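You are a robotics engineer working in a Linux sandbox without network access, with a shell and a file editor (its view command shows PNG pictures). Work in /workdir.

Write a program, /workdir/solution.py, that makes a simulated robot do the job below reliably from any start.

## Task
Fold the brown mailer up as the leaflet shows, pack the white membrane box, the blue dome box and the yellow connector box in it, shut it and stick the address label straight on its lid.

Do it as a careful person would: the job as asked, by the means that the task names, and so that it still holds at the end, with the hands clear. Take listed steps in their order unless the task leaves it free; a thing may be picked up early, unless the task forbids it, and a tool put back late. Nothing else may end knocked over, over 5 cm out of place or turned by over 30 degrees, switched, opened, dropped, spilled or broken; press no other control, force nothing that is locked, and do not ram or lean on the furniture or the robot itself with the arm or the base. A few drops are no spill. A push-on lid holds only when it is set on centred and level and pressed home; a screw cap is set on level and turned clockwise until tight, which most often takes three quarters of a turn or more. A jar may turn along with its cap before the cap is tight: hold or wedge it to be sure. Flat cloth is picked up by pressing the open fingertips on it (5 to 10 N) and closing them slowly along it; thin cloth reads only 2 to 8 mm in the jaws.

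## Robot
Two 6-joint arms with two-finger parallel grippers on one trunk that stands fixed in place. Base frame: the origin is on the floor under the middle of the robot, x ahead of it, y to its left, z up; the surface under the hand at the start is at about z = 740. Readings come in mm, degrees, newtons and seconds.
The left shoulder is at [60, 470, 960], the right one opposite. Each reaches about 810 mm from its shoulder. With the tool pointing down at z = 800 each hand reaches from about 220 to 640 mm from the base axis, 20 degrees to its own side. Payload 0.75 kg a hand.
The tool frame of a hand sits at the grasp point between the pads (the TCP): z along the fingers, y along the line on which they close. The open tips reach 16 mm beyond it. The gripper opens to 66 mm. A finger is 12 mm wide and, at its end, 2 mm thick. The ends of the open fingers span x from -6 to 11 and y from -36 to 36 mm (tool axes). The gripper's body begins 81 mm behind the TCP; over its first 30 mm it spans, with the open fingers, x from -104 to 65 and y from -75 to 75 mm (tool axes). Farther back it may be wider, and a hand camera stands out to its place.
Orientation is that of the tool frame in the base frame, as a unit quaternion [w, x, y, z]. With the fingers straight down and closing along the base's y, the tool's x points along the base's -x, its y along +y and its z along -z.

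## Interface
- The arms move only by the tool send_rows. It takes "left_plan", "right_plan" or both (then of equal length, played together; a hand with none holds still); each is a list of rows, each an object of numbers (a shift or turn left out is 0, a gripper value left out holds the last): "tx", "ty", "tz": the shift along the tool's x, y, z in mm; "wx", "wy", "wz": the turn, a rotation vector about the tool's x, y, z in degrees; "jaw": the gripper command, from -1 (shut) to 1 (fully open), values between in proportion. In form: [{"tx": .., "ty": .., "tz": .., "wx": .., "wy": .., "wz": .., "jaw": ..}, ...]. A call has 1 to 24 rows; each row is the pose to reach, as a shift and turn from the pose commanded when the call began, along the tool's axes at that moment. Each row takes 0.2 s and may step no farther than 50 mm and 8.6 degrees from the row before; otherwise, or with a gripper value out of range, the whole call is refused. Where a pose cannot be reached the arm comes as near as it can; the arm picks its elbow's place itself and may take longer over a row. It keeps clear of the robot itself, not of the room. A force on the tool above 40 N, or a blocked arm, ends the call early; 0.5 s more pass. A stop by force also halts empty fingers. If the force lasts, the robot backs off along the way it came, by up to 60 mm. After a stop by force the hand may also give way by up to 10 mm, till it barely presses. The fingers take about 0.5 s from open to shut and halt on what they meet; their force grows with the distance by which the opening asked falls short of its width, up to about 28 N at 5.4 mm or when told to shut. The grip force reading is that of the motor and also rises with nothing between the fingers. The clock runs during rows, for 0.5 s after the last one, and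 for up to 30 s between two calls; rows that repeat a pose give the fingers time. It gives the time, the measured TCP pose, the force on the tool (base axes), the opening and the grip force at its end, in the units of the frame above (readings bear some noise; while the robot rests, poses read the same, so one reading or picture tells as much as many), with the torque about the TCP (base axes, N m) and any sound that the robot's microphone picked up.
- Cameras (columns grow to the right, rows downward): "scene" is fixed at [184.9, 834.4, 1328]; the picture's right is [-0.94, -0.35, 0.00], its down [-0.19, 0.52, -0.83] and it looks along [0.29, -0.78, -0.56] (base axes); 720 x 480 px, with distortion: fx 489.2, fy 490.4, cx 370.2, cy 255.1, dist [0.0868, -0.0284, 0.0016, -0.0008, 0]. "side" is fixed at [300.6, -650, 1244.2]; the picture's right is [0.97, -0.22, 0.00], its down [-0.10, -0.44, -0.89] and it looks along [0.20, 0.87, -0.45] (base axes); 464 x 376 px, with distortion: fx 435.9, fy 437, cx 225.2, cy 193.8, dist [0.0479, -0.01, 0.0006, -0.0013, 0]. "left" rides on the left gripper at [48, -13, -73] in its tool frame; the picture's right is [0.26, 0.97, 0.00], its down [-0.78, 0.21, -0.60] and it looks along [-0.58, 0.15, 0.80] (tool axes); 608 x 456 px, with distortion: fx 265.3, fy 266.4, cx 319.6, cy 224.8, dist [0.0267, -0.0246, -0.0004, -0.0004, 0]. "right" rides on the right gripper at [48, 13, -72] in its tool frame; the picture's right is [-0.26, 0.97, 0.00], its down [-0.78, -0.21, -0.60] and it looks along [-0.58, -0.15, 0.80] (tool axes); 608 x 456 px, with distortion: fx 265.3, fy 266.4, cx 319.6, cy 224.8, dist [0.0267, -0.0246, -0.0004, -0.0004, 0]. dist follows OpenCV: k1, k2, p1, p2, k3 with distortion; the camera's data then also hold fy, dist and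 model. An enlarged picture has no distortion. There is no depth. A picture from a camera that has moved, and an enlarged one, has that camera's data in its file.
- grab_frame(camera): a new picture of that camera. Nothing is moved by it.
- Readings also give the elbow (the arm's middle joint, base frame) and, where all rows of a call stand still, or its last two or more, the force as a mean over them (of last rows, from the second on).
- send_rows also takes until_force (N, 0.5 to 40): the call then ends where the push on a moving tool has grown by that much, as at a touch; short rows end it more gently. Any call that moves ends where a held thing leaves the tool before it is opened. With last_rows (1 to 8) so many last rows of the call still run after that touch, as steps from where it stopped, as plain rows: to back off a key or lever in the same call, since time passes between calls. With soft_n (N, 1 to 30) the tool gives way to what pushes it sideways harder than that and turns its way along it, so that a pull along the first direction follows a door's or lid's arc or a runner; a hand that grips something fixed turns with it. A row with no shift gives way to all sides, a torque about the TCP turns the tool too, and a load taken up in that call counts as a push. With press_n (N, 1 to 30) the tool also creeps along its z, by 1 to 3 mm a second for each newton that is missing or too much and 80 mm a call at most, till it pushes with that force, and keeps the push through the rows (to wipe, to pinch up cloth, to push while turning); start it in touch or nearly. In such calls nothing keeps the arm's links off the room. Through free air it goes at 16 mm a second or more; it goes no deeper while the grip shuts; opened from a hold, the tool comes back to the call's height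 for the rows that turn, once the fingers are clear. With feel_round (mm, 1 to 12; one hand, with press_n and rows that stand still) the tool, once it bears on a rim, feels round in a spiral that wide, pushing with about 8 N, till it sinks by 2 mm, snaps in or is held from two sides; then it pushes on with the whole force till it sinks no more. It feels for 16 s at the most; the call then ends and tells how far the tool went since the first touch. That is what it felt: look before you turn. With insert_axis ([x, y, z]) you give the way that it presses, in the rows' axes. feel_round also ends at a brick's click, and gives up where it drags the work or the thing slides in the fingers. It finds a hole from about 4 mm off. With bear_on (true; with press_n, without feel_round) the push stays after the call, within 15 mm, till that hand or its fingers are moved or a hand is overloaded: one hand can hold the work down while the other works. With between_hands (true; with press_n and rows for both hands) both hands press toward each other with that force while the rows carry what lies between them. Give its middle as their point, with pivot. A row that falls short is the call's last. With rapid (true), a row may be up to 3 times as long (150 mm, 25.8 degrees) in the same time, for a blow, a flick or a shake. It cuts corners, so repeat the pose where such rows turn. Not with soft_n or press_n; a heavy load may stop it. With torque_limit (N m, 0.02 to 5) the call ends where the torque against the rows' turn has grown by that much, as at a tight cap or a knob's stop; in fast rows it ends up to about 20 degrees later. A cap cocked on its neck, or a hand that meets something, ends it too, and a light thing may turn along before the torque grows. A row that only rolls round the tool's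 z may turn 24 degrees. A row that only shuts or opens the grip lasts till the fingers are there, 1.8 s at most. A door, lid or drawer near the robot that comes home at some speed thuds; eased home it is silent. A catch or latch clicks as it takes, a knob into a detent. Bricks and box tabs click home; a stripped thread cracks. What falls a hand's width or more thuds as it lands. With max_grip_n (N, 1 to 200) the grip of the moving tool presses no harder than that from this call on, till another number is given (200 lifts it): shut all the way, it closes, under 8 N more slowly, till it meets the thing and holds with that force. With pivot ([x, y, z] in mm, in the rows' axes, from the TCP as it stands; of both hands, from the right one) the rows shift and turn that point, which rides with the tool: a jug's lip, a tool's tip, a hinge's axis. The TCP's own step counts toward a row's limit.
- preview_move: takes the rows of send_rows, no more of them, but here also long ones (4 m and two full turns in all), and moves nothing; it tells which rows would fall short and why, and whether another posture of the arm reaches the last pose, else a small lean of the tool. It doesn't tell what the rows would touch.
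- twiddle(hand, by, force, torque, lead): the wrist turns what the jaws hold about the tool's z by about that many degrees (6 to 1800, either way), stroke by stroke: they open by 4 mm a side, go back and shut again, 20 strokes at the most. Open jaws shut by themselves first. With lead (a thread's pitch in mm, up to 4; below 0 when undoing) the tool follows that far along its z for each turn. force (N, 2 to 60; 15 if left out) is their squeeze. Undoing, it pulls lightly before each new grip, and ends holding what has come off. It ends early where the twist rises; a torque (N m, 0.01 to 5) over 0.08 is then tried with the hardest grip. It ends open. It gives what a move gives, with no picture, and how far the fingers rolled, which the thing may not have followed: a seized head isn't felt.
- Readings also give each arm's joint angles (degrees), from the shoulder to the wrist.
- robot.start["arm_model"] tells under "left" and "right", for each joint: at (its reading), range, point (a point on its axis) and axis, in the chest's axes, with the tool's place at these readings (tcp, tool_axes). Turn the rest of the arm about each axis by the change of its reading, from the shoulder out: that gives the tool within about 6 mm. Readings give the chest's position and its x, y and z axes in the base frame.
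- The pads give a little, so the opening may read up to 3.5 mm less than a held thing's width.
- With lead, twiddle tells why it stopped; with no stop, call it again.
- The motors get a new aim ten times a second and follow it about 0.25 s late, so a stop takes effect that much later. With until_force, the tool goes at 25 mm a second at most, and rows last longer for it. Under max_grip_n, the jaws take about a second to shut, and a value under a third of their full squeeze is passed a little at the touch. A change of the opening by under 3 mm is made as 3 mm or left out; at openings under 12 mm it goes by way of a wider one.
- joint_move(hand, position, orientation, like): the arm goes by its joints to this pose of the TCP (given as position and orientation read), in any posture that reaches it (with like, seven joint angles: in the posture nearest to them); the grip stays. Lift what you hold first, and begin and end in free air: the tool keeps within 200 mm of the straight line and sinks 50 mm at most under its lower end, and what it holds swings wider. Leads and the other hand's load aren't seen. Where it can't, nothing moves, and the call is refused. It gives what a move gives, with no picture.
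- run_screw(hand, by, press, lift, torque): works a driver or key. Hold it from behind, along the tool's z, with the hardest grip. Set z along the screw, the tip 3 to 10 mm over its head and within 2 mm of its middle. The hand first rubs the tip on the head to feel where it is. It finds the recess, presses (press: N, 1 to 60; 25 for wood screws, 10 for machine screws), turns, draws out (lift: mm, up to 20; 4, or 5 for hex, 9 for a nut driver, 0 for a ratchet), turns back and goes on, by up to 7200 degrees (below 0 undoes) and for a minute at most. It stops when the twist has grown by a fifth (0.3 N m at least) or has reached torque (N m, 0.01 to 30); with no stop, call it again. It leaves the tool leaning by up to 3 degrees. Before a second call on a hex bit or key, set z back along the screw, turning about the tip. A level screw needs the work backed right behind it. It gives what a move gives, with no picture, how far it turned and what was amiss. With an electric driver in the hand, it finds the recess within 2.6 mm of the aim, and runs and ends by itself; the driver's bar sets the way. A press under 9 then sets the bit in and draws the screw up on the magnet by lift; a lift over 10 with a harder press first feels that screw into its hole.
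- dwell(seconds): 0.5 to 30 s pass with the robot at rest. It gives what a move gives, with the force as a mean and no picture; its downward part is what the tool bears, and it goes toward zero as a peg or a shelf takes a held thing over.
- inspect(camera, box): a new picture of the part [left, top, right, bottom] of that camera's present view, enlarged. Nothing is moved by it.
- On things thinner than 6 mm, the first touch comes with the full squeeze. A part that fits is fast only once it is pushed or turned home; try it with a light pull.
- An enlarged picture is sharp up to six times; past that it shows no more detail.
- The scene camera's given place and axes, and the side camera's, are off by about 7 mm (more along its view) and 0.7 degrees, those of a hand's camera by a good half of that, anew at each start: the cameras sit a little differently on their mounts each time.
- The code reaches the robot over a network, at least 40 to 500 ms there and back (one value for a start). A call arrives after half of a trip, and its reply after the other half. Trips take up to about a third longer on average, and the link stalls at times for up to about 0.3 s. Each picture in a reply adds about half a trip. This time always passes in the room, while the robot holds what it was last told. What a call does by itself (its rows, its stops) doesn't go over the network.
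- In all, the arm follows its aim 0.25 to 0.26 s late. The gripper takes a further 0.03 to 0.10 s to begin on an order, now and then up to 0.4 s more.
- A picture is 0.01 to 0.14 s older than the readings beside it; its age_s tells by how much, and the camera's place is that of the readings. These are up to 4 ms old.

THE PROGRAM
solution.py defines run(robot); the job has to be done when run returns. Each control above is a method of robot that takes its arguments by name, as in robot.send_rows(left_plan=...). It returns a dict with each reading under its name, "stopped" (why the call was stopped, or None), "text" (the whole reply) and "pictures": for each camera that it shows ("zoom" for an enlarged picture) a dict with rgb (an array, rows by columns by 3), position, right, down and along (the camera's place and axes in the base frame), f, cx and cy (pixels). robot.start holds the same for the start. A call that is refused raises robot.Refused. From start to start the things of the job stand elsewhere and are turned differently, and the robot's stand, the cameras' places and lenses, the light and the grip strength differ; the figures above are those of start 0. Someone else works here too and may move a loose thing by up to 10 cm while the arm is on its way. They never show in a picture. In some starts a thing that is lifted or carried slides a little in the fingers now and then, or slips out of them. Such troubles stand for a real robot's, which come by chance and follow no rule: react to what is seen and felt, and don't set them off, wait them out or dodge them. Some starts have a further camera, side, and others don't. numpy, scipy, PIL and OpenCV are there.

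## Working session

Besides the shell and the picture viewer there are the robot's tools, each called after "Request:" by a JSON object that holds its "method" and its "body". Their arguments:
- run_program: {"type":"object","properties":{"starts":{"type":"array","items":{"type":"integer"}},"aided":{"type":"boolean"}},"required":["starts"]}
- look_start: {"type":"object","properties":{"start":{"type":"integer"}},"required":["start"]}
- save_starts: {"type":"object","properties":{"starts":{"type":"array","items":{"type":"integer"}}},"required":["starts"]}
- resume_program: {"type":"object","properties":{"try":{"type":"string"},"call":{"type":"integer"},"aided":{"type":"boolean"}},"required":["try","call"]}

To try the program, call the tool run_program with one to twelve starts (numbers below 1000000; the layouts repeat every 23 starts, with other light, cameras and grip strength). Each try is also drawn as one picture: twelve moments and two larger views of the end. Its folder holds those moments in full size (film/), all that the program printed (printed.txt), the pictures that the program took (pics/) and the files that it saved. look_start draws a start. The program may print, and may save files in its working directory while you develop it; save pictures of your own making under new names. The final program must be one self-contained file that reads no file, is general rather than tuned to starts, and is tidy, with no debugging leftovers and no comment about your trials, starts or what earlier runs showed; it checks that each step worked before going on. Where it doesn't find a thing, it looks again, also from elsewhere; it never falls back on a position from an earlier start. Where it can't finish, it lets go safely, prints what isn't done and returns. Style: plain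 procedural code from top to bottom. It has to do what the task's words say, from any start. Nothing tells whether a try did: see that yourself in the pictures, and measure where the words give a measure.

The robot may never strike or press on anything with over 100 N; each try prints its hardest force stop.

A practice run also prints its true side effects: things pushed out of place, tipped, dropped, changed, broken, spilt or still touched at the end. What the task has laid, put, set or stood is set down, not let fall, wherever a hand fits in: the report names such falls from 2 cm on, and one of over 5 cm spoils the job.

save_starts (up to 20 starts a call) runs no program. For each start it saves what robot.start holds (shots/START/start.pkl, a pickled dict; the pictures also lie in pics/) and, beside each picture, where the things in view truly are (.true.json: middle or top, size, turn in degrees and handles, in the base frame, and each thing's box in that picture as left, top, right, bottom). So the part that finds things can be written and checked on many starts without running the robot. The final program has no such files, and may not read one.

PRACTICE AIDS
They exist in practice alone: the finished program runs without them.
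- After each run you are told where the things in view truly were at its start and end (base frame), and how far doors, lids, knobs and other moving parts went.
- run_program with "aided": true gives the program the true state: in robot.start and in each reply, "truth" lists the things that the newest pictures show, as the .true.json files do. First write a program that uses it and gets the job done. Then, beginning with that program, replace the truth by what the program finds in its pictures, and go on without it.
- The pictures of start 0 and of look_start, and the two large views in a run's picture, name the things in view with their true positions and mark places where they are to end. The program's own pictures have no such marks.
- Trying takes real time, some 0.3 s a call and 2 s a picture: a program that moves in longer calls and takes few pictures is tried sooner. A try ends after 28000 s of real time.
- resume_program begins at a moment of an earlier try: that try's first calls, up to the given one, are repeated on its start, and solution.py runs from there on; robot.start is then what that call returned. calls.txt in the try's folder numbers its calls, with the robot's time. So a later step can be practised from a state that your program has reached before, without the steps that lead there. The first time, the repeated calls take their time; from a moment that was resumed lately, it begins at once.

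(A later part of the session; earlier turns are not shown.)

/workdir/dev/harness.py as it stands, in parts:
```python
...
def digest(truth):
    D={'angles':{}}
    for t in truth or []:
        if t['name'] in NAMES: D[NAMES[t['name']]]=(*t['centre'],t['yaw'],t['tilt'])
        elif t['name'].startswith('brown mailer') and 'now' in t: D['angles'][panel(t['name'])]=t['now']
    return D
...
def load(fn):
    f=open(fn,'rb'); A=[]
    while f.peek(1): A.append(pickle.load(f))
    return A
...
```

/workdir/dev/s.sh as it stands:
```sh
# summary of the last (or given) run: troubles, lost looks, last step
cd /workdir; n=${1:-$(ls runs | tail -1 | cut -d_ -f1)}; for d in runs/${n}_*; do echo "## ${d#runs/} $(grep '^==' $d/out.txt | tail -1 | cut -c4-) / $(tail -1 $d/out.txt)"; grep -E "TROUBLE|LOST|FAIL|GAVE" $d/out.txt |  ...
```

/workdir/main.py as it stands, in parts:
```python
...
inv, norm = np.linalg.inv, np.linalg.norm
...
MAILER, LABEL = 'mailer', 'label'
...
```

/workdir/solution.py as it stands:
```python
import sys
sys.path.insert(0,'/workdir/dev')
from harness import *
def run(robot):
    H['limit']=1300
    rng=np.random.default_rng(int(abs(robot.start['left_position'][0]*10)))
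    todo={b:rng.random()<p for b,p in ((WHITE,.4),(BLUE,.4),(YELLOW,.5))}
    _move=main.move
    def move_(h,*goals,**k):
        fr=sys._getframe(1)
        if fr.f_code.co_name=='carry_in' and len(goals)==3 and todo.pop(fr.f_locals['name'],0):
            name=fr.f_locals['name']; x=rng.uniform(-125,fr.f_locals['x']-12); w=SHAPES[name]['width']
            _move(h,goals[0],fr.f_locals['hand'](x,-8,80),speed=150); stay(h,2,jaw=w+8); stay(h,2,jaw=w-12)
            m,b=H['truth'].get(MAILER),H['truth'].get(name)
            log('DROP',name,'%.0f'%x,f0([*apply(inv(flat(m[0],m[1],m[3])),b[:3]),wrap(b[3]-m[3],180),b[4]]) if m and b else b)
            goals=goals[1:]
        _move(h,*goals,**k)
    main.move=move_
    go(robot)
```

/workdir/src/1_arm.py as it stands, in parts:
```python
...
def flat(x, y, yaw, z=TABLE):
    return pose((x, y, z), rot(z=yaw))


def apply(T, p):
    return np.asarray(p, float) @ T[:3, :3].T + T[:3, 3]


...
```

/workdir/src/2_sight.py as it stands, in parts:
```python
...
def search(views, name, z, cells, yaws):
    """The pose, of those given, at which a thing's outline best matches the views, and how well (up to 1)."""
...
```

```bash
cd /workdir; bash dev/s.sh 112 9; cat dev/harness.py
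```

```text
## 112_start46 press it on #705 980s cpu 28 / end #729 1009s cpu 29
## 112_start51 press it on #664 851s cpu 27 / end #688 878s cpu 28
#548 pack:1495 white box LOST 0.37 0.44/28 355,116,-89 -2.0,-17.3,0.5
## 112_start52 press it on #686 1001s cpu 28 / end #710 1031s cpu 29
## 112_start53 pack the blue box #550 811s cpu 25 / end #911 1250s cpu 62
#577 pack:1497 blue box LOST 0.54 0.35/39 360,226,-17 4.8,-2.9,-22.4
#597 pack:1497 blue box LOST 0.54 0.39/41 360,226,-17 4.9,-3.1,-22.0
#617 pack:1497 blue box LOST 0.54 0.35/39 360,225,-17 4.7,-3.3,-22.3
#637 pack:1497 blue box LOST 0.54 0.36/40 360,226,-18 5.1,-3.1,-23.1
#657 pack:1497 blue box LOST 0.54 0.35/41 359,226,-18 4.0,-2.8,-23.1
#657 TROUBLE the blue box does not get into the mailer pack:1498
#673 approach:846 blue box LOST 0.50 0.18/14 359,228,-14 3.1,-0.9,-19.8
#686 :709 blue box LOST 0.54 0.37/38 359,226,-17 3.9,-2.3,-22.7
#700 approach:846 blue box LOST 0.53 0.16/13 358,232,-17 2.7,3.8,-22.5
## 112_start58 shut the lid #602 750s cpu 25 / end #697 886s cpu 50
#552 pack:1495 white box LOST 0.45 0.36/31 374,173,-118 15.6,1.1,-29.2
#564 pack:1497 white box LOST 0.66 0.31/46 371,173,-109 12.1,1.9,-20.5
#640 TROUBLE the lid springs open shut:1559 check_lid:1544
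#664 TROUBLE the lid springs open shut:1559 check_lid:1544
#687 TROUBLE the lid springs open shut:1559 check_lid:1544
GAVE UP
## 112_start60 press it on #692 884s cpu 38 / end #716 910s cpu 39
#598 TROUBLE stopped in row 2 (left hand): the force on the tool passed its limit a pack:1491 carry_in:1457 pick:890 move_:17
## 112_start62 shut the lid #583 817s cpu 25 / end #659 935s cpu 49
#620 TROUBLE the lid springs open shut:1559 check_lid:1544
#635 TROUBLE the tuck flap has missed the front wall shut:1553
#649 TROUBLE the tuck flap has missed the front wall shut:1553
GAVE UP
## 112_start64 press it on #660 916s cpu 28 / end #684 944s cpu 29
## 112_start65 shut the lid #632 806s cpu 27 / end #723 942s cpu 53
#667 TROUBLE the lid springs open shut:1559 check_lid:1544
#690 TROUBLE the lid springs open shut:1559 check_lid:1544
#713 TROUBLE the lid springs open shut:1559 check_lid:1544
GAVE UP
## 112_start66 shut the lid #632 777s cpu 27 / end #702 879s cpu 52
#542 pack:1495 white box LOST 0.54 0.19/16 364,173,-172 9.4,-7.9,-82.1
#554 pack:1497 white box LOST 0.53 0.28/62 709,291,-78 354.9,108.7,11.6
#662 TROUBLE stopped in row 1 (left hand): the force on the tool passed its limit a shut:1554 move_:17
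#678 TROUBLE the tuck flap has missed the front wall shut:1553
#692 TROUBLE the tuck flap has missed the front wall shut:1553
GAVE UP
## 112_start67 press it on #665 1170s cpu 28 / end #689 1207s cpu 28
#573 pack:1495 yellow box LOST 0.27 0.00/0 296,132,-92 -70.0,-130.5,78.4
## 112_start68 pack the yellow box #614 768s cpu 26 / end #787 1246s cpu 55
#591 pack:1497 white box LOST 0.65 0.37/62 369,154,-106 9.7,0.4,-16.0
#676 TROUBLE the yellow box cannot be picked up pack:1491 carry_in:1457 pick:897
#725 TROUBLE the yellow box cannot be picked up pack:1491 carry_in:1457 pick:897
#776 TROUBLE the yellow box cannot be picked up pack:1491 carry_in:1457 pick:897
GAVE UP
"development wrapper round main.py: logs against the truth, keeps views and states"
import sys,pickle,copy,traceback,time,os
sys.path[:0]=['/workdir','/workdir/dev']
import main
from main import *
np.set_printoptions(suppress=True,precision=1,linewidth=220,floatmode='fixed')
cv2.setNumThreads(1)
H=dict(n=0,truth={},seen={},level=1,t=0)
def log(*a): print(*a,file=H.get('out'),flush=True)
def f0(v,f='%.0f'): return ','.join(f%x for x in v)
def snapshot(): return copy.deepcopy({k:(v if k!='reply' else {a:b for a,b in v.items() if a!='pictures'}) for k,v in S.items() if k not in('robot','views')})
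def where():
    skip=('play','step','move','swing','run','snap','<listcomp>','<lambda>','wait','<module>')
    return '>'.join(f'{f.name}:{f.lineno}' for f in [f for f in traceback.extract_stack() if f.filename.endswith('main.py') and f.name not in skip][-2:])
NAMES={'brown mailer':MAILER,'white membrane box':WHITE,'blue dome box':BLUE,'yellow connector box':YELLOW,'address label':LABEL}
def panel(n):
    n=n[len('brown mailer '):]
    for a,b in (('wall top','top'),(' wall',''),('lid wing','wing'),(' flap','')): n=n.replace(a,b)
    return n
def digest(truth):
    D={'angles':{}}
    for t in truth or []:
        if t['name'] in NAMES: D[NAMES[t['name']]]=(*t['centre'],t['yaw'],t['tilt'])
        elif t['name'].startswith('brown mailer') and 'now' in t: D['angles'][panel(t['name'])]=t['now']
    return D
def short(n): return ''.join(w[0] for w in n.split()) if ' ' in n else n
class Proxy:
    def __init__(s,robot): s.robot=robot; s.start=robot.start; s.Refused=robot.Refused
    def __getattr__(s,name):
        def call(**k):
            if name=='preview_move':
                r=s.robot.preview_move(**k); H['n']+=1; log('#%d preview'%H['n'],r['text'][:200].replace('\n',' ')); return r
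            r=getattr(s.robot,name)(**k); H['n']+=1; H['t']=r.get('t',H['t']); D=digest(r.get('truth')); H['truth']=D
            pickle.dump((H['n'],{a:b for a,b in r.items() if a not in('pictures','text','arm_model')}),H['replies']); H['replies'].flush()
            if name in('grab_frame','inspect'):
                shot={a:b for a,b in list(r['pictures'].values())[0].items() if a!='rgb'}
                pickle.dump(dict(n=H['n'],hand=k['camera'],shot=shot,reply={a:b for a,b in r.items() if a!='pictures'},S=snapshot(),truth=D,where=where()),H['views']); H['views'].flush()
                cv2.imwrite('v%03d.png'%H['n'],np.uint8(list(r['pictures'].values())[0]['rgb'])[:,:,::-1],[cv2.IMWRITE_PNG_COMPRESSION,1])
                return r
            extra=[re.sub(r'stopped: stopped in row (\d+) .(.).*?: the (held|force)(.*? at \d+ N)?.*',lambda m:'STOP %s%s %s%s'%(m[2],m[1],m[3],(m[4] or '')[-5:]),f'{a}: {str(v)[:100]}') for a,v in r.items() if not a.startswith(('stopped in','left_','right_','chest','left joints','right joints','stops so')) and a not in('t','text','pictures','truth','arm_model') and v]
            new={a:v for a,v in D['angles'].items() if abs(v-H['seen'].get(a,0))>1.5}; H['seen'].update(new)
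            hs=[h for h in HANDS if h+'_plan' in k or k.get('hand')==h]; I=inv(S.get(MAILER,np.eye(4))); o=[]
            for h in hs:
                T=forward(h,np.delete(r[h+'_joint angles'],2)+S['offset'][h]); F=r[h+'_contact_force']
                o.append(f"{h[0]}{f0((I@T)[:3,3])} e{f0((I@T-I@S['goal'][h])[:3,3])} w{r[h+'_gripper_width']:.0f}/{r[h+'_grip_force']:.0f}"+(' F'+f0(F) if norm(F)>7 else ''))
            m=D.get(MAILER); ms=f0(m) if m and m!=H.get('m') else ''; H['m']=m or H.get('m')
            print('#%d %.0f'%(H['n'],H['t']),where(),*o,ms,*sorted('%s=%.0f'%(short(a),v) for a,v in new.items()),*extra,file=H['full'],flush=True)
            if extra: print('#%d'%H['n'],where().split('>')[-1],*extra,file=H['out'].f[0],flush=True)
            return r
        return call
class Both:
    def __init__(s,*f): s.f=f
    def write(s,x): [f.write(x) for f in s.f]
    def flush(s): [f.flush() for f in s.f]
def errors(name,T):
    t=H['truth'].get(name)
    if not t: return '?'
    T=inv(S.get('bias',np.eye(4)))@T
    return f0([*(T[:2,3]-t[:2]),wrap(heading(T[:,0])-t[3],360 if name==MAILER else 180)],'%.1f')
def go(robot,first=0,last=None,resume=None,then=None,state=None):
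    H['full']=open('full.txt','w'); H['out']=Both(open('out.txt','w'),H['full']); H['views']=open('views.pkl','wb'); keep=open('states.pkl','wb'); H['replies']=open('replies.pkl','wb')
    with suppress(KeyError): begin(Proxy(robot))
    if resume:
        import glob; A=[]
        for d in glob.glob(f'/workdir/runs/{resume}_*'): A+=load(d+'/states.pkl')
        a=min(A,key=lambda a:abs(a['t']-robot.start['t'])); S.update(a['S']); H['n']=a['n']; S['reply']=robot.start
        first=[s[0] for s in main.STEPS].index(a['next']); log('resumed',a['next'],a['t'],robot.start['t'])
    if state: S.update(state['S']); H['n']=state['n']; first=[s[0] for s in main.STEPS].index(state['next'])
    try:
        for i,(what,do,*args) in list(enumerate(main.STEPS))[first:]:
            pickle.dump(dict(t=H['t'] or robot.start['t'],n=H['n'],next=what,S=snapshot()),keep); keep.flush()
            log('==',what,'#%d %.0fs cpu %.0f'%(H['n'],H['t'],time.process_time()))
            if what==last: break
            if carry_out(do,args): log('GAVE UP'); break
        else: main.stand_clear()
        if then: then()
    except Exception as e:
        log('FAIL',repr(e)[:300],*[f'{f.name}:{f.lineno}' for f in traceback.extract_tb(e.__traceback__) if f.filename.endswith(('main.py','harness.py','solution.py'))][1:])
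    pickle.dump(dict(t=H['t'],n=H['n'],next=None,S=snapshot()),open('end.pkl','wb'))
    log('end #%d %.0fs cpu %.0f'%(H['n'],H['t'],time.process_time()))
def load(fn):
    f=open(fn,'rb'); A=[]
    while f.peek(1): A.append(pickle.load(f))
    return A
class Replay:
    def __init__(s,d,rec): s.d,s.rec=d,rec
    def grab_frame(s,camera):
        return {**s.rec['reply'],'pictures':{camera:{**s.rec['shot'],'rgb':cv2.imread('%s/v%03d.png'%(s.d,s.rec['n']))[:,:,::-1]}}}
def view_of(d,rec,**over):
    S.clear(); S.update(copy.deepcopy(rec['S'])); S.update(over); S['robot']=Replay(d,rec); H['truth']=rec['truth']; return snap(rec['hand'])
def paint(view,pairs=()):
    im=np.clip(np.exp(view['log'])-10,0,255)[:,:,::-1].astype(np.uint8).copy(); im[view['hidden']>0,0]=np.minimum(im[view['hidden']>0,0].astype(int)+70,255)
    for v in pairs:
        for e in v[2]: cv2.circle(im,tuple(np.int32(e*16).tolist()),20,(0,0,255),-1,cv2.LINE_AA,4)
    return im
def wire(im,view,name,T,angles={},colour=(0,255,0)):
    m=SHAPES[name]
    for n,F in frames(angles,name).items():
        P=apply(inv(eye(view))@T@F,[(x,y,m['thickness']) for x,y in m['panels'][n][3]])
        if P[:,2].min()>10: cv2.polylines(im,[np.int32(pixels(view,P)*16)],True,colour,1,cv2.LINE_AA,4)
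    return im
def sheet(ims,cols=3,w=456,fn='/workdir/tmp/a.png'):
    ims=[cv2.resize(i,(w,w*i.shape[0]//i.shape[1]),interpolation=cv2.INTER_AREA) for i in ims]; ims+=[ims[0]*0]*(-len(ims)%cols)
    cv2.imwrite(fn,np.vstack([np.hstack(ims[i:i+cols]) for i in range(0,len(ims),cols)]))
_track,_fit,_locate,_snap,_search=main.track,main.fit,main.locate,main.snap,main.search
def fit_(*a,**k):
    f=_fit(*a,**k); H.setdefault('fits',[]).append(f); return f
def snap_(h):
    v=_snap(h); v['truth']=H['truth']; v['n']=H['n']; return v
def search_(*a,**k):
    r=_search(*a,**k); H['score']=r[1]; return r
def t_count():
    S['nb']=S.get('nb',0)+1; return True
def merged(views):
    D={}; A={}
    for v in views: D.update(v['truth']); A.update(v['truth'].get('angles',{}))
    H['truth']={**D,'angles':A}; return H['truth']
def track_(views,guesses,*a,**k):
    H['fits']=[]; D=merged(views); before=errors(MAILER,S[MAILER]); ok=_track(views,guesses,*a,**k); f=next((f for f in H['fits'] if f['angles'] is S['angles']),H['fits'][-1])
    if ok and MAILER in D and 'prise' in where() and t_count(): t=D[MAILER]; S['bias']=mix(S.get('bias',np.eye(4)),S[MAILER]@inv(flat(t[0],t[1],t[3])),1/S['nb'])
    A=D['angles']; off={n:S['angles'].get(n,0)-v for n,v in A.items()}; names={n for g in guesses for n in g}
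    log('#%d'%H['n'],where().split('>')[0],'LOOK' if ok else 'LOST','%.2f/%d'%(f['share'],f['hits']),'was',before,'is',errors(MAILER,S[MAILER]),
        *['%s=%s%s'%(short(n),'%.0f'%A[n] if n in A else '~%.0f'%S['angles'][n],'%+.0f'%off[n] if n in off else '') for n in sorted(names|{n for n in off if abs(off[n])>4})])
    if H.get('cheat') and MAILER in D:
        t=D[MAILER]; T=S.get('bias',np.eye(4))@flat(t[0],t[1],t[3])
        if span(T,S[MAILER],*((5,2.5) if 'bias' in S else (14,5)))>1: S[MAILER]=T; log('   CHEAT pose')
        S['angles'].update({n:A[n] for n in off if abs(off[n])>10}); return True
    return ok
def locate_(name,views,*a,**k):
    H['fits']=[]; merged(views); ok=_locate(name,views,*a,**k); f=H['fits'][-1]
    log('#%d'%H['n'],where().split('>')[-1],name,'ok' if ok else 'LOST','%.2f %.2f/%d'%(H['score'],f['share'],f['hits']),f0([*f['pose'][:2,3],heading(f['pose'][:,0])]),errors(name,f['pose'])); return ok
main.track,main.fit,main.locate,main.snap,main.search=track_,fit_,locate_,snap_,search_; snap=snap_
_clear=main.stand_clear
def clear_():
    e=sys.exc_info()[1]
    if e: log('#%d TROUBLE'%H['n'],str(e)[:70],*[f'{f.name}:{f.lineno}' for f in traceback.extract_tb(e.__traceback__) if f.name not in('play','step','move','swing','carry_out')])
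    if e and H['t']>H.get('limit',1e9): raise RuntimeError('time limit')
    _clear()
main.stand_clear=clear_

class Rerun:
    "answers from the record of an earlier try up to call `until`, then hands over to the robot"
    def __init__(s,robot,d,until):
        s.robot,s.d,s.until=robot,'/workdir/runs/'+d,until; s.start=robot.start; s.Refused=robot.Refused
        s.V={r['n']:r for r in load(s.d+'/views.pkl')}; s.R=dict(load(s.d+'/replies.pkl')) if os.path.exists(s.d+'/replies.pkl') else {}
    def __getattr__(s,name):
        def call(**k):
            n=H['n']+1
            if n>s.until: return getattr(s.robot,name)(**k)
            if name=='grab_frame': return {**s.R.get(n,{}),**Replay(s.d,s.V[n]).grab_frame(**k)}
            if n==s.until: return s.start
            return {'text':'',**(s.R.get(n) or s.V[min(m for m in s.V if m>n)]['S']['reply'])}
        return call
def again(robot,d,until,last=None,then=None):
    a=[a for a in load(f'/workdir/runs/{d}/states.pkl') if a['n']<=until][-1]
    go(Rerun(robot,d,until),last=last,then=then,state=a)
```

```bash
cd /workdir; cat solution.py; grep -n "DROP" runs/112_*/out.txt | cut -c1-150; awk '/== fold the tuck/,/TROUBLE/' runs/112_start62/full.txt | grep -v "pick\|approach\|carry_in" | cut -c1-190
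```

```text
import sys
sys.path.insert(0,'/workdir/dev')
from harness import *
def run(robot):
    H['limit']=1300
    rng=np.random.default_rng(int(abs(robot.start['left_position'][0]*10)))
    todo={b:rng.random()<p for b,p in ((WHITE,.4),(BLUE,.4),(YELLOW,.5))}
    _move=main.move
    def move_(h,*goals,**k):
        fr=sys._getframe(1)
        if fr.f_code.co_name=='carry_in' and len(goals)==3 and todo.pop(fr.f_locals['name'],0):
            name=fr.f_locals['name']; x=rng.uniform(-125,fr.f_locals['x']-12); w=SHAPES[name]['width']
            _move(h,goals[0],fr.f_locals['hand'](x,-8,80),speed=150); stay(h,2,jaw=w+8); stay(h,2,jaw=w-12)
            m,b=H['truth'].get(MAILER),H['truth'].get(name)
            log('DROP',name,'%.0f'%x,f0([*apply(inv(flat(m[0],m[1],m[3])),b[:3]),wrap(b[3]-m[3],180),b[4]]) if m and b else b)
            goals=goals[1:]
        _move(h,*goals,**k)
    main.move=move_
    go(robot)
runs/112_start53/out.txt:79:DROP blue box -110 -115,-8,18,-85,90
runs/112_start58/out.txt:76:DROP white box -84 -58,-6,40,0,38
runs/112_start60/out.txt:83:DROP yellow box -117 -118,-8,8,89,0
runs/112_start65/out.txt:77:DROP white box -36 -33,-7,11,0,0
runs/112_start66/out.txt:75:DROP white box -74 -69,-10,45,0,47
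runs/112_start66/out.txt:83:DROP blue box -31 -32,-7,27,-90,0
runs/112_start66/out.txt:91:DROP yellow box -72 -67,-4,27,89,0
runs/112_start67/out.txt:84:DROP yellow box -108 -149,7,8,-82,180
runs/112_start68/out.txt:79:DROP white box -52 -46,-9,36,0,32
runs/112_start68/out.txt:91:DROP yellow box -114 -112,-10,8,-89,0
== fold the tuck flap #516 725s cpu 22
#517 728 fold_tuck:1424>send:228 l-151,2,242 e-1,2,2 w43/0 
#518 729 stay:777>send:228 r90,-31,37 e0,-1,1 w9/23 370,59,743,-90,0
#519 730 bring:1343>send:228 r90,-30,38 e0,0,2 w9/23 365,109,742,-89,0
#522 fold_tuck:1428 LOOK 0.98/188 was 2.8,0.5,-0.6 is 2.6,0.4,0.4 lid=-0-1 rbe=90+26 rfe=90-4 rw=89+4 tuck=5+0
#523 733 fold_tuck:1434>send:228 l-38,43,214 e2,-2,5 w43/0 
#524 735 fold_tuck:1435>send:228 l-37,46,162 e3,-1,4 w43/0 
#525 736 stay:777>send:228 l-38,48,161 e2,1,3 w2/23 365,109,741,-89,0
#526 738 fold_tuck:1438>send:228 l-37,87,151 e3,-0,6 w2/23 365,109,742,-89,0 lid=-21 tuck=45
#527 739 fold_tuck:1439>send:228 l-36,121,106 e4,-1,6 w2/22 365,109,741,-89,0 back=86 lid=-58 tuck=106
#528 744 carry_out:1702>fold_tuck:1440 
#529 746 fold_tuck:1441>send:228 l-37,94,144 e3,-1,4 w2/23 365,109,742,-89,0 lid=-32 ri=90 tuck=59
#530 746 stay:777>send:228 l-37,93,143 e3,-1,3 w30/0 
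#531 748 fold_tuck:1443>send:228 l-148,1,244 e2,1,4 w30/0  back=89
#533 fold_tuck:1428 LOOK 0.98/185 was 2.6,0.4,0.4 is 2.0,0.9,0.3 lid=-32-0 rbe=89+26 rfe=89-5 rw=89+5 tuck=~59
#534 750 stay:777>send:228 r90,-31,36 e0,-0,-0 w9/24 F-2,-3,16 
#535 751 stay:777>send:228 r98,-35,20 e8,-4,-16 w36/0 354,107,741,-93,0
#536 752 rise:781>send:228 r97,-36,88 e7,-4,-28 w36/0 353,106,741,-93,0
#537 754 fold_tuck:1432>send:228 r225,-43,130 e5,-3,-20 w36/0 
== pack the white box #537 754s cpu 23
#543 762 stay:777>send:228 l-327,121,5 e1,-1,-1 w55/14 
#544 762 rise:781>send:228 l-329,123,33 e-0,1,-1 w55/13 
#550 771 stay:777>send:228 l-18,-0,13 e0,-0,-1 w61/0 352,107,741,-93,0
#552 774 pack:1494>send:228 l-80,-19,118 e-0,1,-2 w66/0 
#553 pack:1495 white box ok 0.47 0.86/54 349,128,-93 -1.2,0.3,0.3
== pack the blue box #553 774s cpu 24
#558 782 stay:777>send:228 l-365,212,5 e1,-0,-1 w35/13 
#559 782 rise:781>send:228 l-365,214,34 e2,1,-0 w35/13 
#565 794 stay:777>send:228 l11,6,24 e-0,-1,-1 w43/0 
#567 797 pack:1494>send:228 l-79,-20,120 e1,-0,-0 w66/0 
#568 pack:1495 blue box ok 0.85 0.96/76 360,94,177 1.5,-5.5,-0.4
== pack the yellow box #568 797s cpu 24
#573 804 stay:777>send:228 l-307,224,7 e-1,1,1 w29/13 
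#574 805 rise:781>send:228 l-307,224,32 e-1,0,-2 w29/14 
#580 814 stay:777>send:228 l-40,8,24 e1,2,-2 w37/0 
#582 817 pack:1494>send:228 l-80,-19,119 e-0,1,-1 w66/0 
#583 pack:1495 yellow box ok 0.87 0.78/54 358,148,177 1.6,-3.4,-0.6
== shut the lid #583 817s cpu 25
#584 818 tuck_in:1515>send:228 l-148,0,230 e2,0,0 w66/0 
#585 820 clamp:1323>anchor:182 r223,-11,141 e4,-1,-9 w36/0 
#586 821 clamp:1323>send:228 r100,-33,125 e-0,-0,-0 w36/0 
#588 clamp:1324 LOOK 0.99/322 was 0.3,0.6,0.5 is 1.0,-0.0,0.4 rbe=89+26 rfe=89-5
#589 823 clamp:1326>send:228 r88,-27,36 e-2,1,0 w36/0 
#590 825 stay:777>send:228 r89,-27,34 e-1,1,-2 w9/23 351,107,742,-93,0
#592 827 stay:777>send:228 r90,-27,34 e-0,1,-2 w9/23 F1,4,8 351,107,741,-92,0
#593 828 bring:1343>send:228 r85,-39,35 e-5,-11,-1 w9/23 F-1,4,9 351,101,741,-79,0
#594 829 stay:777>send:228 r85,-40,34 e-5,-12,-2 w9/23 F-3,-0,27 
#596 tuck_in:1518 LOOK 0.98/247 was 13.9,-1.5,0.4 is 1.0,1.0,0.4 rbe=89+26 rfe=89-4 ro=90+5 rw=89+8
#597 832 tuck_in:1520>send:228 l-38,130,175 e-1,5,9 w36/0 350,101,742,-78,0 rt=91
#598 833 tuck_in:1522>send:228 l-37,104,158 e-0,-3,2 w38/0 350,101,741,-78,0 lid=-30 ri=88
#599 835 tuck_in:1522>send:228 l-36,96,148 e1,0,6 w41/0  lid=-26 rt=93 tuck=70
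#600 836 tuck_in:1522>send:228 l-36,88,136 e-0,1,9 w41/0  ri=87 tuck=97
#601 838 tuck_in:1525>send:228 l-35,70,135 e-2,5,7 w26/1  lid=-22 rt=95 tuck=100
#602 839 tuck_in:1525>send:228 l-35,41,135 e-2,4,7 w26/1  lid=-3 tuck=104
#603 840 stay:777>send:228 r90,-28,33 e-5,-12,-3 w9/23 F-5,-2,10 
#604 842 stay:777>send:228 r102,-19,23 e7,-4,-13 w36/0 
#605 843 rise:781>send:228 r100,-22,100 e5,-6,-16 w36/0 348,99,741,-78,0 rt=92
#606 844 tuck_in:1527>send:228 r193,-46,135 e3,-6,-15 w36/0 
#607 846 tuck_in:1530>send:228 l-32,2,118 e1,1,9 w27/2 349,99,741,-78,0 lid=24 tuck=111
#608 849 tuck_in:1530>send:228 l-33,-22,83 e0,-2,3 w28/1 364,102,741,-80,0 back=92 lid=61 tuck=85
#609 850 tuck_in:1530>send:228 l-34,-25,66 e-1,1,3 w27/0 368,104,742,-82,0 lid=73 tuck=78
#610 851 tuck_in:1531>send:228 l-31,-25,66 e-2,4,3 w32/1 369,103,741,-82,0 tuck=64
#611 852 tuck_in:1532>send:228 l-31,-28,68 e-1,4,4 w35/0 
#612 854 shut:1554>send:228 l-31,-33,56 e-1,2,5 w35/0 F-1,2,7 367,103,741,-81,0 lid=84 tuck=53
#613 856 stay:777>send:228 l-31,-33,54 e-1,2,3 w35/0 F-0,-1,17 367,102,741,-81,0 front=91 tuck=42
#614 859 carry_out:1702>shut:1557 367,103,741,-81,0 lid=86 tuck=40
#615 860 lift_off:792>send:228 l-29,-32,67 e1,3,8 w35/0  lid=78 tuck=51
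#616 862 rise:781>send:228 l-29,-32,129 e1,3,8 w35/0 365,103,741,-80,0 lid=51
#617 862 check_lid:1541>anchor:182 l-28,-33,127 e2,2,7 w35/0 
#618 864 check_lid:1541>send:228 l-219,2,90 e1,2,-0 w66/0 
#620 check_lid:1542 LOOK 0.89/341 was -13.0,-1.0,1.4 is 0.7,-1.7,-0.3 lbe=89+7 lt=90+7 lid=~47 rfe=89-5 rw=89+12
#620 TROUBLE the lid springs open shut:1559 check_lid:1544
```

```bash
cd /workdir; cat > dev/tucks.py <<'EOF'
import sys,glob,re
from harness import *
for n in sys.argv[1:]:
  for d in sorted(glob.glob(f'/workdir/runs/{n}_*')):
    L=[l for l in open(d+'/full.txt')]
    R=dict(load(d+'/replies.pkl'))
    try: i=next(i for i,l in enumerate(L) if l.startswith('== shut'))
    except StopIteration: continue
    calls=[int(l.split()[0][1:]) for l in L[i:i+45] if re.search(r'(tuck_in|shut):\d+>send',l)]
    o=[]; m0=None
    for c in calls[6:14]:
        D=digest(R[c].get('truth')); m=D.get(MAILER)
        if not m: o.append('?'); continue
        if m0 is None: m0=flat(m[0],m[1],m[3])
        p=apply(inv(m0),m[:3]); A=D['angles']
        o.append('%3.0f/%3.0f:%3.0f'%(A.get('lid',-99),A.get('tuck',-99),p[1]))
    print(d[-11:],' '.join(o))
EOF
dev/py tucks.py 110 111 112
```

```text
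110_start23  -5/120:  0  -4/120: -1  26/121: -1  56/119:  0  76/107:  1  75/100:  5  76/100:  5  91/ 88:  4
110_start28  -6/120:  0  -5/120:  0  25/120:  0  56/118:  1  63/115:  2  76/100:  6  76/101:  7  76/101:  8
110_start29  -4/116:  0  -3/121:  0  28/119:  0  58/117:  2  76/108:  4  76/100:  6  78/ 99:  6  91/ 88:  5
110_start31  -5/118:  0  -5/118:  0  26/119:  0  54/117: -0  63/113:  1  76/106:  4  75/100:  6  78/ 99:  6
110_start35  -5/118:  0  -4/118:  0  25/118:  0  57/116:  2  75/108:  3  75/100:  5  77/100:  5  90/ 90:  5
110_start37  -5/118:  0  -4/118:  0  24/120:  0  55/120:  2  76/112:  4  74/101:  7  77/ 99:  7  90/ 90:  6
110_start41  -6/120:  0  -5/120: -1  23/121: -1  55/123: -0  75/117:  1  75/100:  6  78/ 99:  6  90/ 90:  5
110_start42 
110_start43  -7/119:  0  -6/119:  0  23/120:  0  57/121:  2  62/122:  2
110_start44  -6/121:  0  -5/121:  0  26/125:  0  56/124:  0  72/120:  2  77/100: 13  77/100: 13  77/100: 13
110_start45  -5/118:  0  -4/118:  0  25/119:  0  56/117:  1  76/105:  4  74/100:  5  77/ 99:  5  90/ 89:  4
111_start24  -4/118:  0  -4/118:  0  26/120:  0  60/116:  1  74/111:  3  74/101:  5  77/100:  5  91/ 89:  5
111_start25  -6/122: -0  -6/122: -0  25/121: -0  61/118:  2  75/112:  3  75/100:  6  77/ 99:  6  91/ 88:  6
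111_start26  -5/119:  0  -5/119:  0  26/122:  0  61/139:  0  73/124:  1  74/101:  5  76/100:  5  91/ 88:  5
111_start27  -4/117:  0  -4/116: -1  27/116: -0  61/110:  2  76/101:  6  75/101:  6  77/100:  6  90/ 90:  5
111_start30  -5/120:  0  -4/122:  0  26/122: -0  61/119:  2  74/115:  3  75/101:  5  76/100:  5  90/ 89:  5
111_start32  -5/120:  0  -5/120:  0  26/121:  0  58/120:  0  74/117:  3  75/101:  7  77/100:  6  91/ 88:  6
111_start33  -6/121:  0  -5/122: -1  26/139: -2  58/125: -1  74/122: -1  73/121:  1  74/101:  4  77/100:  4
111_start34  -5/118:  0  -4/118:  0  28/118:  1  60/114:  2  74/109:  3  74/101:  6  76/100:  6  90/ 90:  5
111_start36  -5/119: -0  -5/119: -0  25/128: -2  59/125: -2  74/123: -1  74/101:  5  77/100:  5  90/ 90:  5
111_start40  -4/118:  0  -3/118: -1  27/118:  0  61/115: -0  75/107:  4  74/100:  5  77/ 99:  5  91/ 89:  5
111_start54  -4/116:  0  -4/117:  0  26/119:  0  60/116:  1  76/103:  7  74/100:  7  77/100:  7  89/ 90:  7
111_start61  -5/117:  0  -4/117: -0  26/117: -0  61/111:  2  74/104:  6  75/101:  6  77/100:  6  91/ 89:  5
112_start46  -5/119:  0  -5/119:  0  26/120:  0  59/116:  1  75/104:  5  75/101:  6  76/100:  6  90/ 90:  6
112_start51  -3/114:  0  -2/113:  0  27/113:  0  61/109:  2  76/100:  8  76/100:  9  76/100:  9  77/100:  9
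112_start52  -6/118:  0  -5/118:  0  26/121:  0  60/117:  2  74/112:  4  75/101:  8  78/ 99:  8  90/ 90:  7
112_start58  -6/120:  0  -4/121: -1  26/124: -1  60/122: -1  74/120:  0  74/101:  5  78/ 99:  5  79/ 98:  5
112_start60  -5/116:  0  -5/116:  0  26/118:  0  60/114:  2  74/105:  5  74/101:  7  76/100:  7  90/ 90:  7
112_start62  -3/104:  0  -3/104: -2  24/111: -1  61/ 85: 14  73/ 78: 18  73/ 64: 19  74/ 64: 19  84/ 53: 17
112_start64  -6/120:  0  -5/120:  0  26/120:  0  61/114:  2  61/113:  3  76/100:  9  76/100:  8  79/ 99:  8
112_start65  -6/120:  0  -6/120:  0  26/122:  1  60/118:  1  74/112:  3  74/101:  6  76/100:  6  80/ 98:  7
112_start66  -6/122:  0  -5/122:  0  26/124: -0  60/121: -0  62/128:  1  62/134: -0  62/110: -0  62/109: -1
112_start67  -8/121:  0  -7/121:  0  24/126:  0  59/125: -0  74/123:  1  74/101:  7  77/100:  7  91/ 88:  6
```

```bash
cd /workdir; cat src/1_arm.py
```

```text
"""Fold the brown mailer, pack the three boxes in it, shut it and stick the label on.

Lengths are in mm, angles in degrees and forces in N. A pose is a 4 x 4 matrix; a hand's
pose is that of the point between its finger ends. The mailer's frame lies under the
middle of its base, with x to the right and y toward the lid.
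"""
import itertools
import re
from contextlib import suppress

import cv2
import numpy as np
from scipy.spatial.transform import Rotation

LEFT, RIGHT = HANDS = ('left', 'right')
OTHER = {LEFT: RIGHT, RIGHT: LEFT}
SIDE = {LEFT: -1, RIGHT: 1}
TABLE = 740
S = {}  # all that is known of the robot and the things


class Trouble(Exception):
    """A step did not work."""


# ---------------------------------------------------------------- geometry

inv, norm = np.linalg.inv, np.linalg.norm


def cos(a):
    return np.cos(np.radians(a))


def sin(a):
    return np.sin(np.radians(a))


def wrap(a, period=360):
    return (a + period / 2) % period - period / 2


def unit(v):
    return np.asarray(v, float) / norm(v)


def heading(v):
    return np.degrees(np.arctan2(v[1], v[0]))


def toward(a):
    return np.array([cos(a), sin(a), 0])


def rot(x=0, y=0, z=0):
    """The rotation with this rotation vector."""
    return cv2.Rodrigues(np.radians([float(x), y, z]))[0]


def turn_of(R):
    return Rotation.from_matrix(R[:3, :3]).as_rotvec(degrees=True)


def pose(p=(0, 0, 0), R=np.eye(3)):
    T = np.eye(4)
    T[:3, :3], T[:3, 3] = R, p
    return T


def flat(x, y, yaw, z=TABLE):
    return pose((x, y, z), rot(z=yaw))


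def apply(T, p):
    return np.asarray(p, float) @ T[:3, :3].T + T[:3, 3]


def up(T, z):
    return pose((0, 0, z)) @ T


def back(T, d):
    return T @ pose((0, 0, -d))


def mix(A, B, f):
    return pose(A[:3, 3] + f * (B - A)[:3, 3], A[:3, :3] @ rot(*f * turn_of(inv(A) @ B)))


def tool(h, p, body, jaw, aside=0):
    """A pose with the hand's body and its jaws along these directions, and p so far aside along the jaws.

    All is written for the right hand and is mirrored in x for the left one.
    """
    z = -unit(body)
    y = unit(jaw - z * (z @ jaw))
    T = pose(p - aside * y, np.c_[np.cross(y, z), y, z])
    return T if h == RIGHT else np.diag([-1, 1, 1, 1]) @ T @ np.diag([1, -1, 1, 1])


# ---------------------------------------------------------------- the arms

SHOULDER = {LEFT: np.array([60., 470, 960]), RIGHT: np.array([60., -470, 960])}
UPPER_ARM = np.array([59.55, 0, 300])
CRANK = heading(UPPER_ARM[::-2])
FOREARM, WRIST = 300, 199.8
TIP = pose((4, 0, 16.5))  # from the TCP
FRICTION = np.array([.12, .75, .52, .25, .3, .15])  # by which the joints trail
STIFFNESS = np.array([62, 231, 244, 89, 124, 20])  # N m per radian


def links(h, q):
    """The frames of the upper arm, the forearm and the TCP."""
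    s = SIDE[h]
    upper = pose(SHOULDER[h], rot(z=s * q[0]) @ rot(y=q[1]))
    fore = upper @ pose(UPPER_ARM, rot(y=q[2] - 90))
    wrist = fore @ pose((FOREARM, 0, 0), rot(x=s * q[3]) @ rot(y=q[4]) @ rot(x=s * q[5]))
    return upper, fore, wrist @ pose((WRIST, 0, 0), rot(y=90))


def forward(h, q):
    return links(h, q)[2] @ TIP


def reach(h, T):
    """From the shoulder to the wrist."""
    return apply(T @ inv(TIP), (0, 0, -WRIST)) - SHOULDER[h]


def inverse(h, T, near=np.zeros(6)):
    w, a, b = reach(h, T), norm(UPPER_ARM), FOREARM
    d = min(norm(w), a + b - 1e-6)
    at_shoulder = np.degrees(np.arccos((a * a + d * d - b * b) / (2 * a * d)))
    at_elbow = np.degrees(np.arccos((a * a + b * b - d * d) / (2 * a * b)))
    shoulder = heading((w[2], norm(w[:2]))) - at_shoulder - CRANK
    elbow = 180 - at_elbow + CRANK
    R = (rot(z=heading(w)) @ rot(y=shoulder + elbow - 90)).T @ T[:3, :3] @ rot(y=-90)
    q = np.r_[heading(w), shoulder, elbow, Rotation.from_matrix(R).as_euler('XYX', degrees=True)]
    q[[0, 3, 5]] *= SIDE[h]
    return near + wrap(q - near)


def give(h, q, force):
    """How far the joints yield to a force at the finger ends."""
    p = forward(h, q)[:3, 3]
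    levers = np.array([forward(h, q + d)[:3, 3] - p for d in np.eye(6) * .01]) / np.radians(10)
    return np.degrees(levers @ force / STIFFNESS)


def sag(h, q):
    """How far the joints yield to the arm's own weight."""
    upper, fore = sin(q[1] + CRANK), sin(q[1] + q[2])
    return np.r_[0, .75 * upper + .55 * fore, .6 * fore, give(h, q, (0, 0, -3))[3:5], 0]


def joints(h):
    w, x, y, z = S['reply'][h + '_orientation']
    T = pose(S['reply'][h + '_position'], Rotation.from_quat((x, y, z, w)).as_matrix())
    return inverse(h, T @ TIP, np.delete(S['reply'][h + '_joint angles'], 2))


def opening(h):
    return S['reply'][h + '_gripper_width']


def tip(h):
    """Where the hand truly is."""
    return forward(h, joints(h) + S['offset'][h])


def aim(h, T):
    """The TCP command under which the hand rests at a pose, and its joint angles there."""
    q = inverse(h, T, joints(h)) - S['offset'][h]
    return forward(h, q - sag(h, q)) @ inv(TIP), q


def anchor(h):
    """Command the hand's goal outright, so that its commanded pose is known."""
    C, q = aim(h, S['goal'][h])
    x, y, z, w = Rotation.from_matrix(C[:3, :3]).as_quat().tolist()
    with suppress(S['robot'].Refused):
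        S['reply'] = S['robot'].joint_move(hand=h, position=C[:3, 3].tolist(), orientation=[w, x, y, z],
                                           like=np.insert(q, 2, 0).tolist())
        S['command'][h] = C
        S['adrift'].discard(h)


def row(start, end):
    D = inv(start) @ end
    return dict(zip(('tx', 'ty', 'tz', 'wx', 'wy', 'wz'), np.r_[D[:3, 3], turn_of(D)].tolist()))


def possible(h, goals):
    reply = S['robot'].preview_move(**{h + '_plan': [row(S['command'][h], aim(h, T)[0]) for T in goals]})
    return 'short by' not in reply['text']


def span(A, B, shift, turn):
    return max(norm((B - A)[:3, 3]) / shift, norm(turn_of(inv(A) @ B)) / turn)


def commands(h, path, push, ramp):
    """TCP commands that take the soft arm along the path while its push grows to the given one."""
    before, S['push'][h] = S['push'][h], push
    last, found = joints(h), []
    if norm(before) > 5:
        last = inverse(h, S['goal'][h], last) - S['offset'][h]
    for k, T in enumerate(path, 1):
        q = inverse(h, T, last) - S['offset'][h]
        S['way'][h] = np.clip(S['way'][h] * (norm(push) <= 5) + (q - last) / .12, -1, 1)
        force = before + (push - before) * min(k / ramp, 1)
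        found.append(forward(h, q - sag(h, q) + FRICTION * S['way'][h] + give(h, q, force)) @ inv(TIP))
        last = q
    S['goal'][h] = path[-1]
    return found


def note(reply):
    """Keep the newest readings, and count the clicks that are heard."""
    S['reply'] = reply
    S['clicks'] += 'click' in str(reply.get('heard'))
    return reply


def send(**arguments):
    """Send rows, and tell why they were not played out, if so."""
    try:
        reply = note(S['robot'].send_rows(**arguments))
    except S['robot'].Refused as refusal:
        return str(refusal)
    return reply['stopped'] or next((f'{key}: {reply[key]}' for key in reply if 'out of reach' in key), None)


def play(paths, jaws, pushes, jolts=0, **options):
    """Send each hand along its path, a pose a row; its opening and push go evenly to the given ones."""
    n = max(map(len, paths.values()))
    pushes = {h: np.array(pushes.get(h, S['push'][h]), float) for h in paths}
    total = n + any(norm(push) > 5 for push in pushes.values())
    plans = {h: commands(h, path + path[-1:] * (total - len(path)), pushes[h], n) for h, path in paths.items()}
    widths = {h: np.interp(np.arange(total) + 1, [0, n], [opening(h), jaws[h]]) for h in jaws}
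    for first in range(0, total, 24):
        rows, rapid = {}, False
        for h, plan in plans.items():
            start, rows[h + '_plan'] = S['command'][h], []
            for k, C in enumerate(plan[first:first + 24], first):
                jaw = {'jaw': float(np.clip(widths[h][k] / 33 - 1, -1, 1))} if h in jaws else {}
                rows[h + '_plan'].append({**row(start, C), **jaw})
                rapid |= bool(span(S['command'][h], C, 49, 8.5) > 1)
                S['command'][h] = C
        why = send(**rows, **options, rapid=rapid)
        if not why:
            continue
        for h in HANDS:
            S['command'][h] = forward(h, joints(h) - sag(h, joints(h))) @ inv(TIP)
            S['adrift'].add(h)
        if max(map(float, re.findall(r'short by ([\d.]+) mm', why)), default=99) <= 10:
            continue
        # Card that folds between the jaws reads as a lost hold, and card that slips off them as a blow.
        near = all(norm((S['goal'][h] - tip(h))[:, 3]) < 35 for h in paths)
        jolt = 'force' in why and (near or total > n) and jolts < 2
        if jolt or 'held thing' in why:
            at = re.search(r'row (\d+)', why)
            done = first + (int(at.group(1)) - 1 if at else 23)
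            rest = {h: paths[h][done:] or paths[h][-1:] if h in paths else [S['goal'][h]] for h in HANDS}
            return play(rest, jaws, {h: (1 - .15 * jolt) * push for h, push in pushes.items()}, jolts + jolt)
        for h in HANDS:
            S['goal'][h], S['push'][h] = tip(h), np.zeros(3)
        raise Trouble(why)


def line(h, goals, speed=200, turn=60):
    """Poses, one a row, that lead through the goals at the given speeds."""
    goals = [S['goal'][h]] + goals
    times = np.cumsum([0] + [span(A, B, speed, turn) + 1e-6 for A, B in zip(goals, goals[1:])])
    n = int(np.ceil(times[-1] / .2))
    places = np.interp(np.arange(1, n + 1) / n * times[-1], times, np.arange(len(goals))) - 1e-9
    return [mix(goals[int(a)], goals[int(a) + 1], a % 1) for a in places]


def step(h, path, jaw=None, push=None, grip=None):
    """Play a path with one hand."""
    play({h: path}, {} if jaw is None else {h: jaw}, {} if push is None else {h: push},
         **({'max_grip_n': grip} if grip else {}))


def move(h, *goals, speed=200, turn=60, **how):
    step(h, line(h, list(goals), speed, turn), **how)


def swing(h, T, *then, **how):
    """Go through free air to a pose that may be turned far, the way round that the wrist allows."""
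    if h in S['adrift']:
        anchor(h)
    A = S['goal'][h]
    a, b = inverse(h, A, joints(h)), inverse(h, T)
    way = [pose((A + f * (T - A))[:3, 3], forward(h, a + f * (b - a))[:3, :3]) for f in np.arange(1, 13) / 12]
    move(h, *way, *then, speed=250, turn=100, **how)


def wait(seconds):
    note(S['robot'].dwell(seconds=seconds))
```

```bash
cd /workdir; for d in runs/112_* runs/111_start{27,54,33,26,25}; do echo "$d $(awk '/== shut/,/shut:/' $d/full.txt | grep -E 'tuck_in:[0-9]+ LOOK' | head -1 | cut -d' ' -f7,8) $(awk '/== shut/,/shut:/' $d/full.txt | grep -E 'tuck_in:[0-9]+>send.* l' | sed -n 4,10p | sed -E 's/.* e([-0-9,]+) w([0-9\/]+).*/e\1 w\2/' | tr '\n' ' ')"; done | cut -c10-
```

```text
start46 is -0.1,1.2,0.5 e2,0,1 w42/0 e1,4,5 w42/0 e-1,6,3 w27/1 e-2,3,1 w28/2 e-1,1,2 w28/4 e0,-2,-1 w28/4 e-1,-4,-2 w28/3 
start51 is 0.8,0.9,0.3 e2,-1,1 w42/0 e2,3,4 w42/0 e-1,4,3 w27/1 e-0,1,1 w28/3 e1,0,4 w28/4 e1,-5,-3 w28/4 e-1,-2,-3 w27/1 
start52 is 1.8,-0.5,0.1 e1,-1,1 w43/0 e1,4,5 w40/0 e-1,5,2 w26/1 e-1,2,2 w27/3 e-0,-0,3 w27/4 e1,-4,-1 w27/5 e-1,-2,-2 w28/5 
start53  
start58 is 0.3,-1.7,-0.4 e1,-0,1 w42/0 e1,2,5 w42/0 e-1,4,3 w27/1 e-1,3,0 w27/3 e-1,1,1 w28/4 e-0,-3,-3 w28/4 e-2,-3,-4 w28/5 
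start60 is -0.0,-1.2,0.0 e1,0,1 w42/0 e1,3,5 w42/1 e-2,5,2 w27/1 e-1,3,2 w28/4 e0,0,3 w28/4 e1,-4,-2 w28/4 e-1,-3,-1 w28/4 
start62 is 1.0,1.0,0.4 e1,0,6 w41/0 e-0,1,9 w41/0 e-2,5,7 w26/1 e-2,4,7 w26/1 e1,1,9 w27/2 e0,-2,3 w28/1 e-1,1,3 w27/0 
start64 is -0.4,-0.6,-0.2 e1,-1,2 w42/0 e1,3,6 w42/0 e-1,3,4 w26/1 e-1,4,2 w27/3 e-1,1,4 w27/4 e0,-4,-2 w28/3 e2,-0,0 w36/0 
start65 is 0.2,-1.2,0.2 e1,-1,2 w43/0 e1,3,6 w40/0 e-2,4,3 w27/1 e-2,4,0 w28/3 e-1,2,3 w28/4 e-1,-3,-2 w28/4 e-1,-3,-3 w28/4 
start66 is 0.7,-1.0,0.4 e-0,-1,1 w42/0 e0,2,5 w42/0 e-2,5,3 w26/1 e-3,4,-0 w27/3 e-2,2,1 w27/4 e-1,-3,-2 w27/4 e2,4,9 w28/8 
start67 is 0.7,-1.1,-0.5 e1,0,2 w43/0 e1,2,5 w40/0 e-1,4,3 w26/1 e-2,5,1 w27/3 e-1,3,2 w27/4 e1,-2,-1 w27/4 e-0,-2,-2 w27/4 
start68  
start27 is -1.8,1.1,-0.1 e0,1,1 w43/0 e0,3,5 w40/0 e-2,5,2 w27/1 e-2,4,1 w28/3 e0,2,2 w28/4 e2,-3,-2 w28/4 e-1,-1,-3 w27/1 
start54 is 0.4,0.8,-0.0 e1,0,2 w42/0 e0,3,5 w42/0 e-1,4,3 w27/1 e-1,1,1 w27/3 e-1,0,2 w28/4 e1,-4,-2 w28/4 e-0,-2,-3 w27/4 
start33 is 0.8,-2.5,-0.3 e0,2,2 w42/0 e0,4,6 w42/0 e-1,6,3 w26/2 e-2,4,0 w27/4 e-1,3,1 w20/6 e-0,-2,-2 w29/4 e-1,-2,-3 w28/4 
start26 is 0.2,0.2,0.4 e1,0,1 w43/0 e1,4,4 w40/0 e-0,3,3 w26/2 e-1,4,1 w27/3 e-0,1,2 w27/4 e1,-1,-3 w20/7 e-0,-1,-2 w27/5 
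start25 is -0.3,1.0,0.2 e1,2,2 w42/0 e1,4,7 w42/0 e-1,5,5 w27/2 e-2,4,1 w27/3 e-2,2,4 w28/3 e-0,-3,-2 w28/4 e-1,-2,-3 w28/4 
```

```bash
cd /workdir; cat > dev/shorts.py <<'EOF'
import sys,glob,re
from harness import *
for n in sys.argv[1:]:
  for d in sorted(glob.glob(f'/workdir/runs/{n}_*')):
    L={l.split()[0]:l for l in open(d+'/full.txt') if 'send' in l}
    R=dict(load(d+'/replies.pkl'))
    for c,r in R.items():
        for k in r:
            if 'out of reach' in k: print(d[-7:],L.get('#%d'%c,'')[:70].strip(),'|',k,str(r[k])[:110])
EOF
dev/py shorts.py 111 112 | cut -c1-230
```

```text
start62 #520 731 stay:777>send:228 r89,-31,36 e-0,-0,-0 w9/23 F-0,2,17  right | right hand out of reach, approached as far as the arm can row 1 (row 1: the arm would meet the robot's body; short by 9.0 mm and 1.0 degrees)
start62 #591 826 stay:777>send:228 r89,-27,35 e-1,1,-1 w9/23 F2,6,9 351,107,74 | right hand out of reach, approached as far as the arm can row 2 (row 2: the arm would meet the robot's body; short by 9.0 mm and 1.0 degrees)
```

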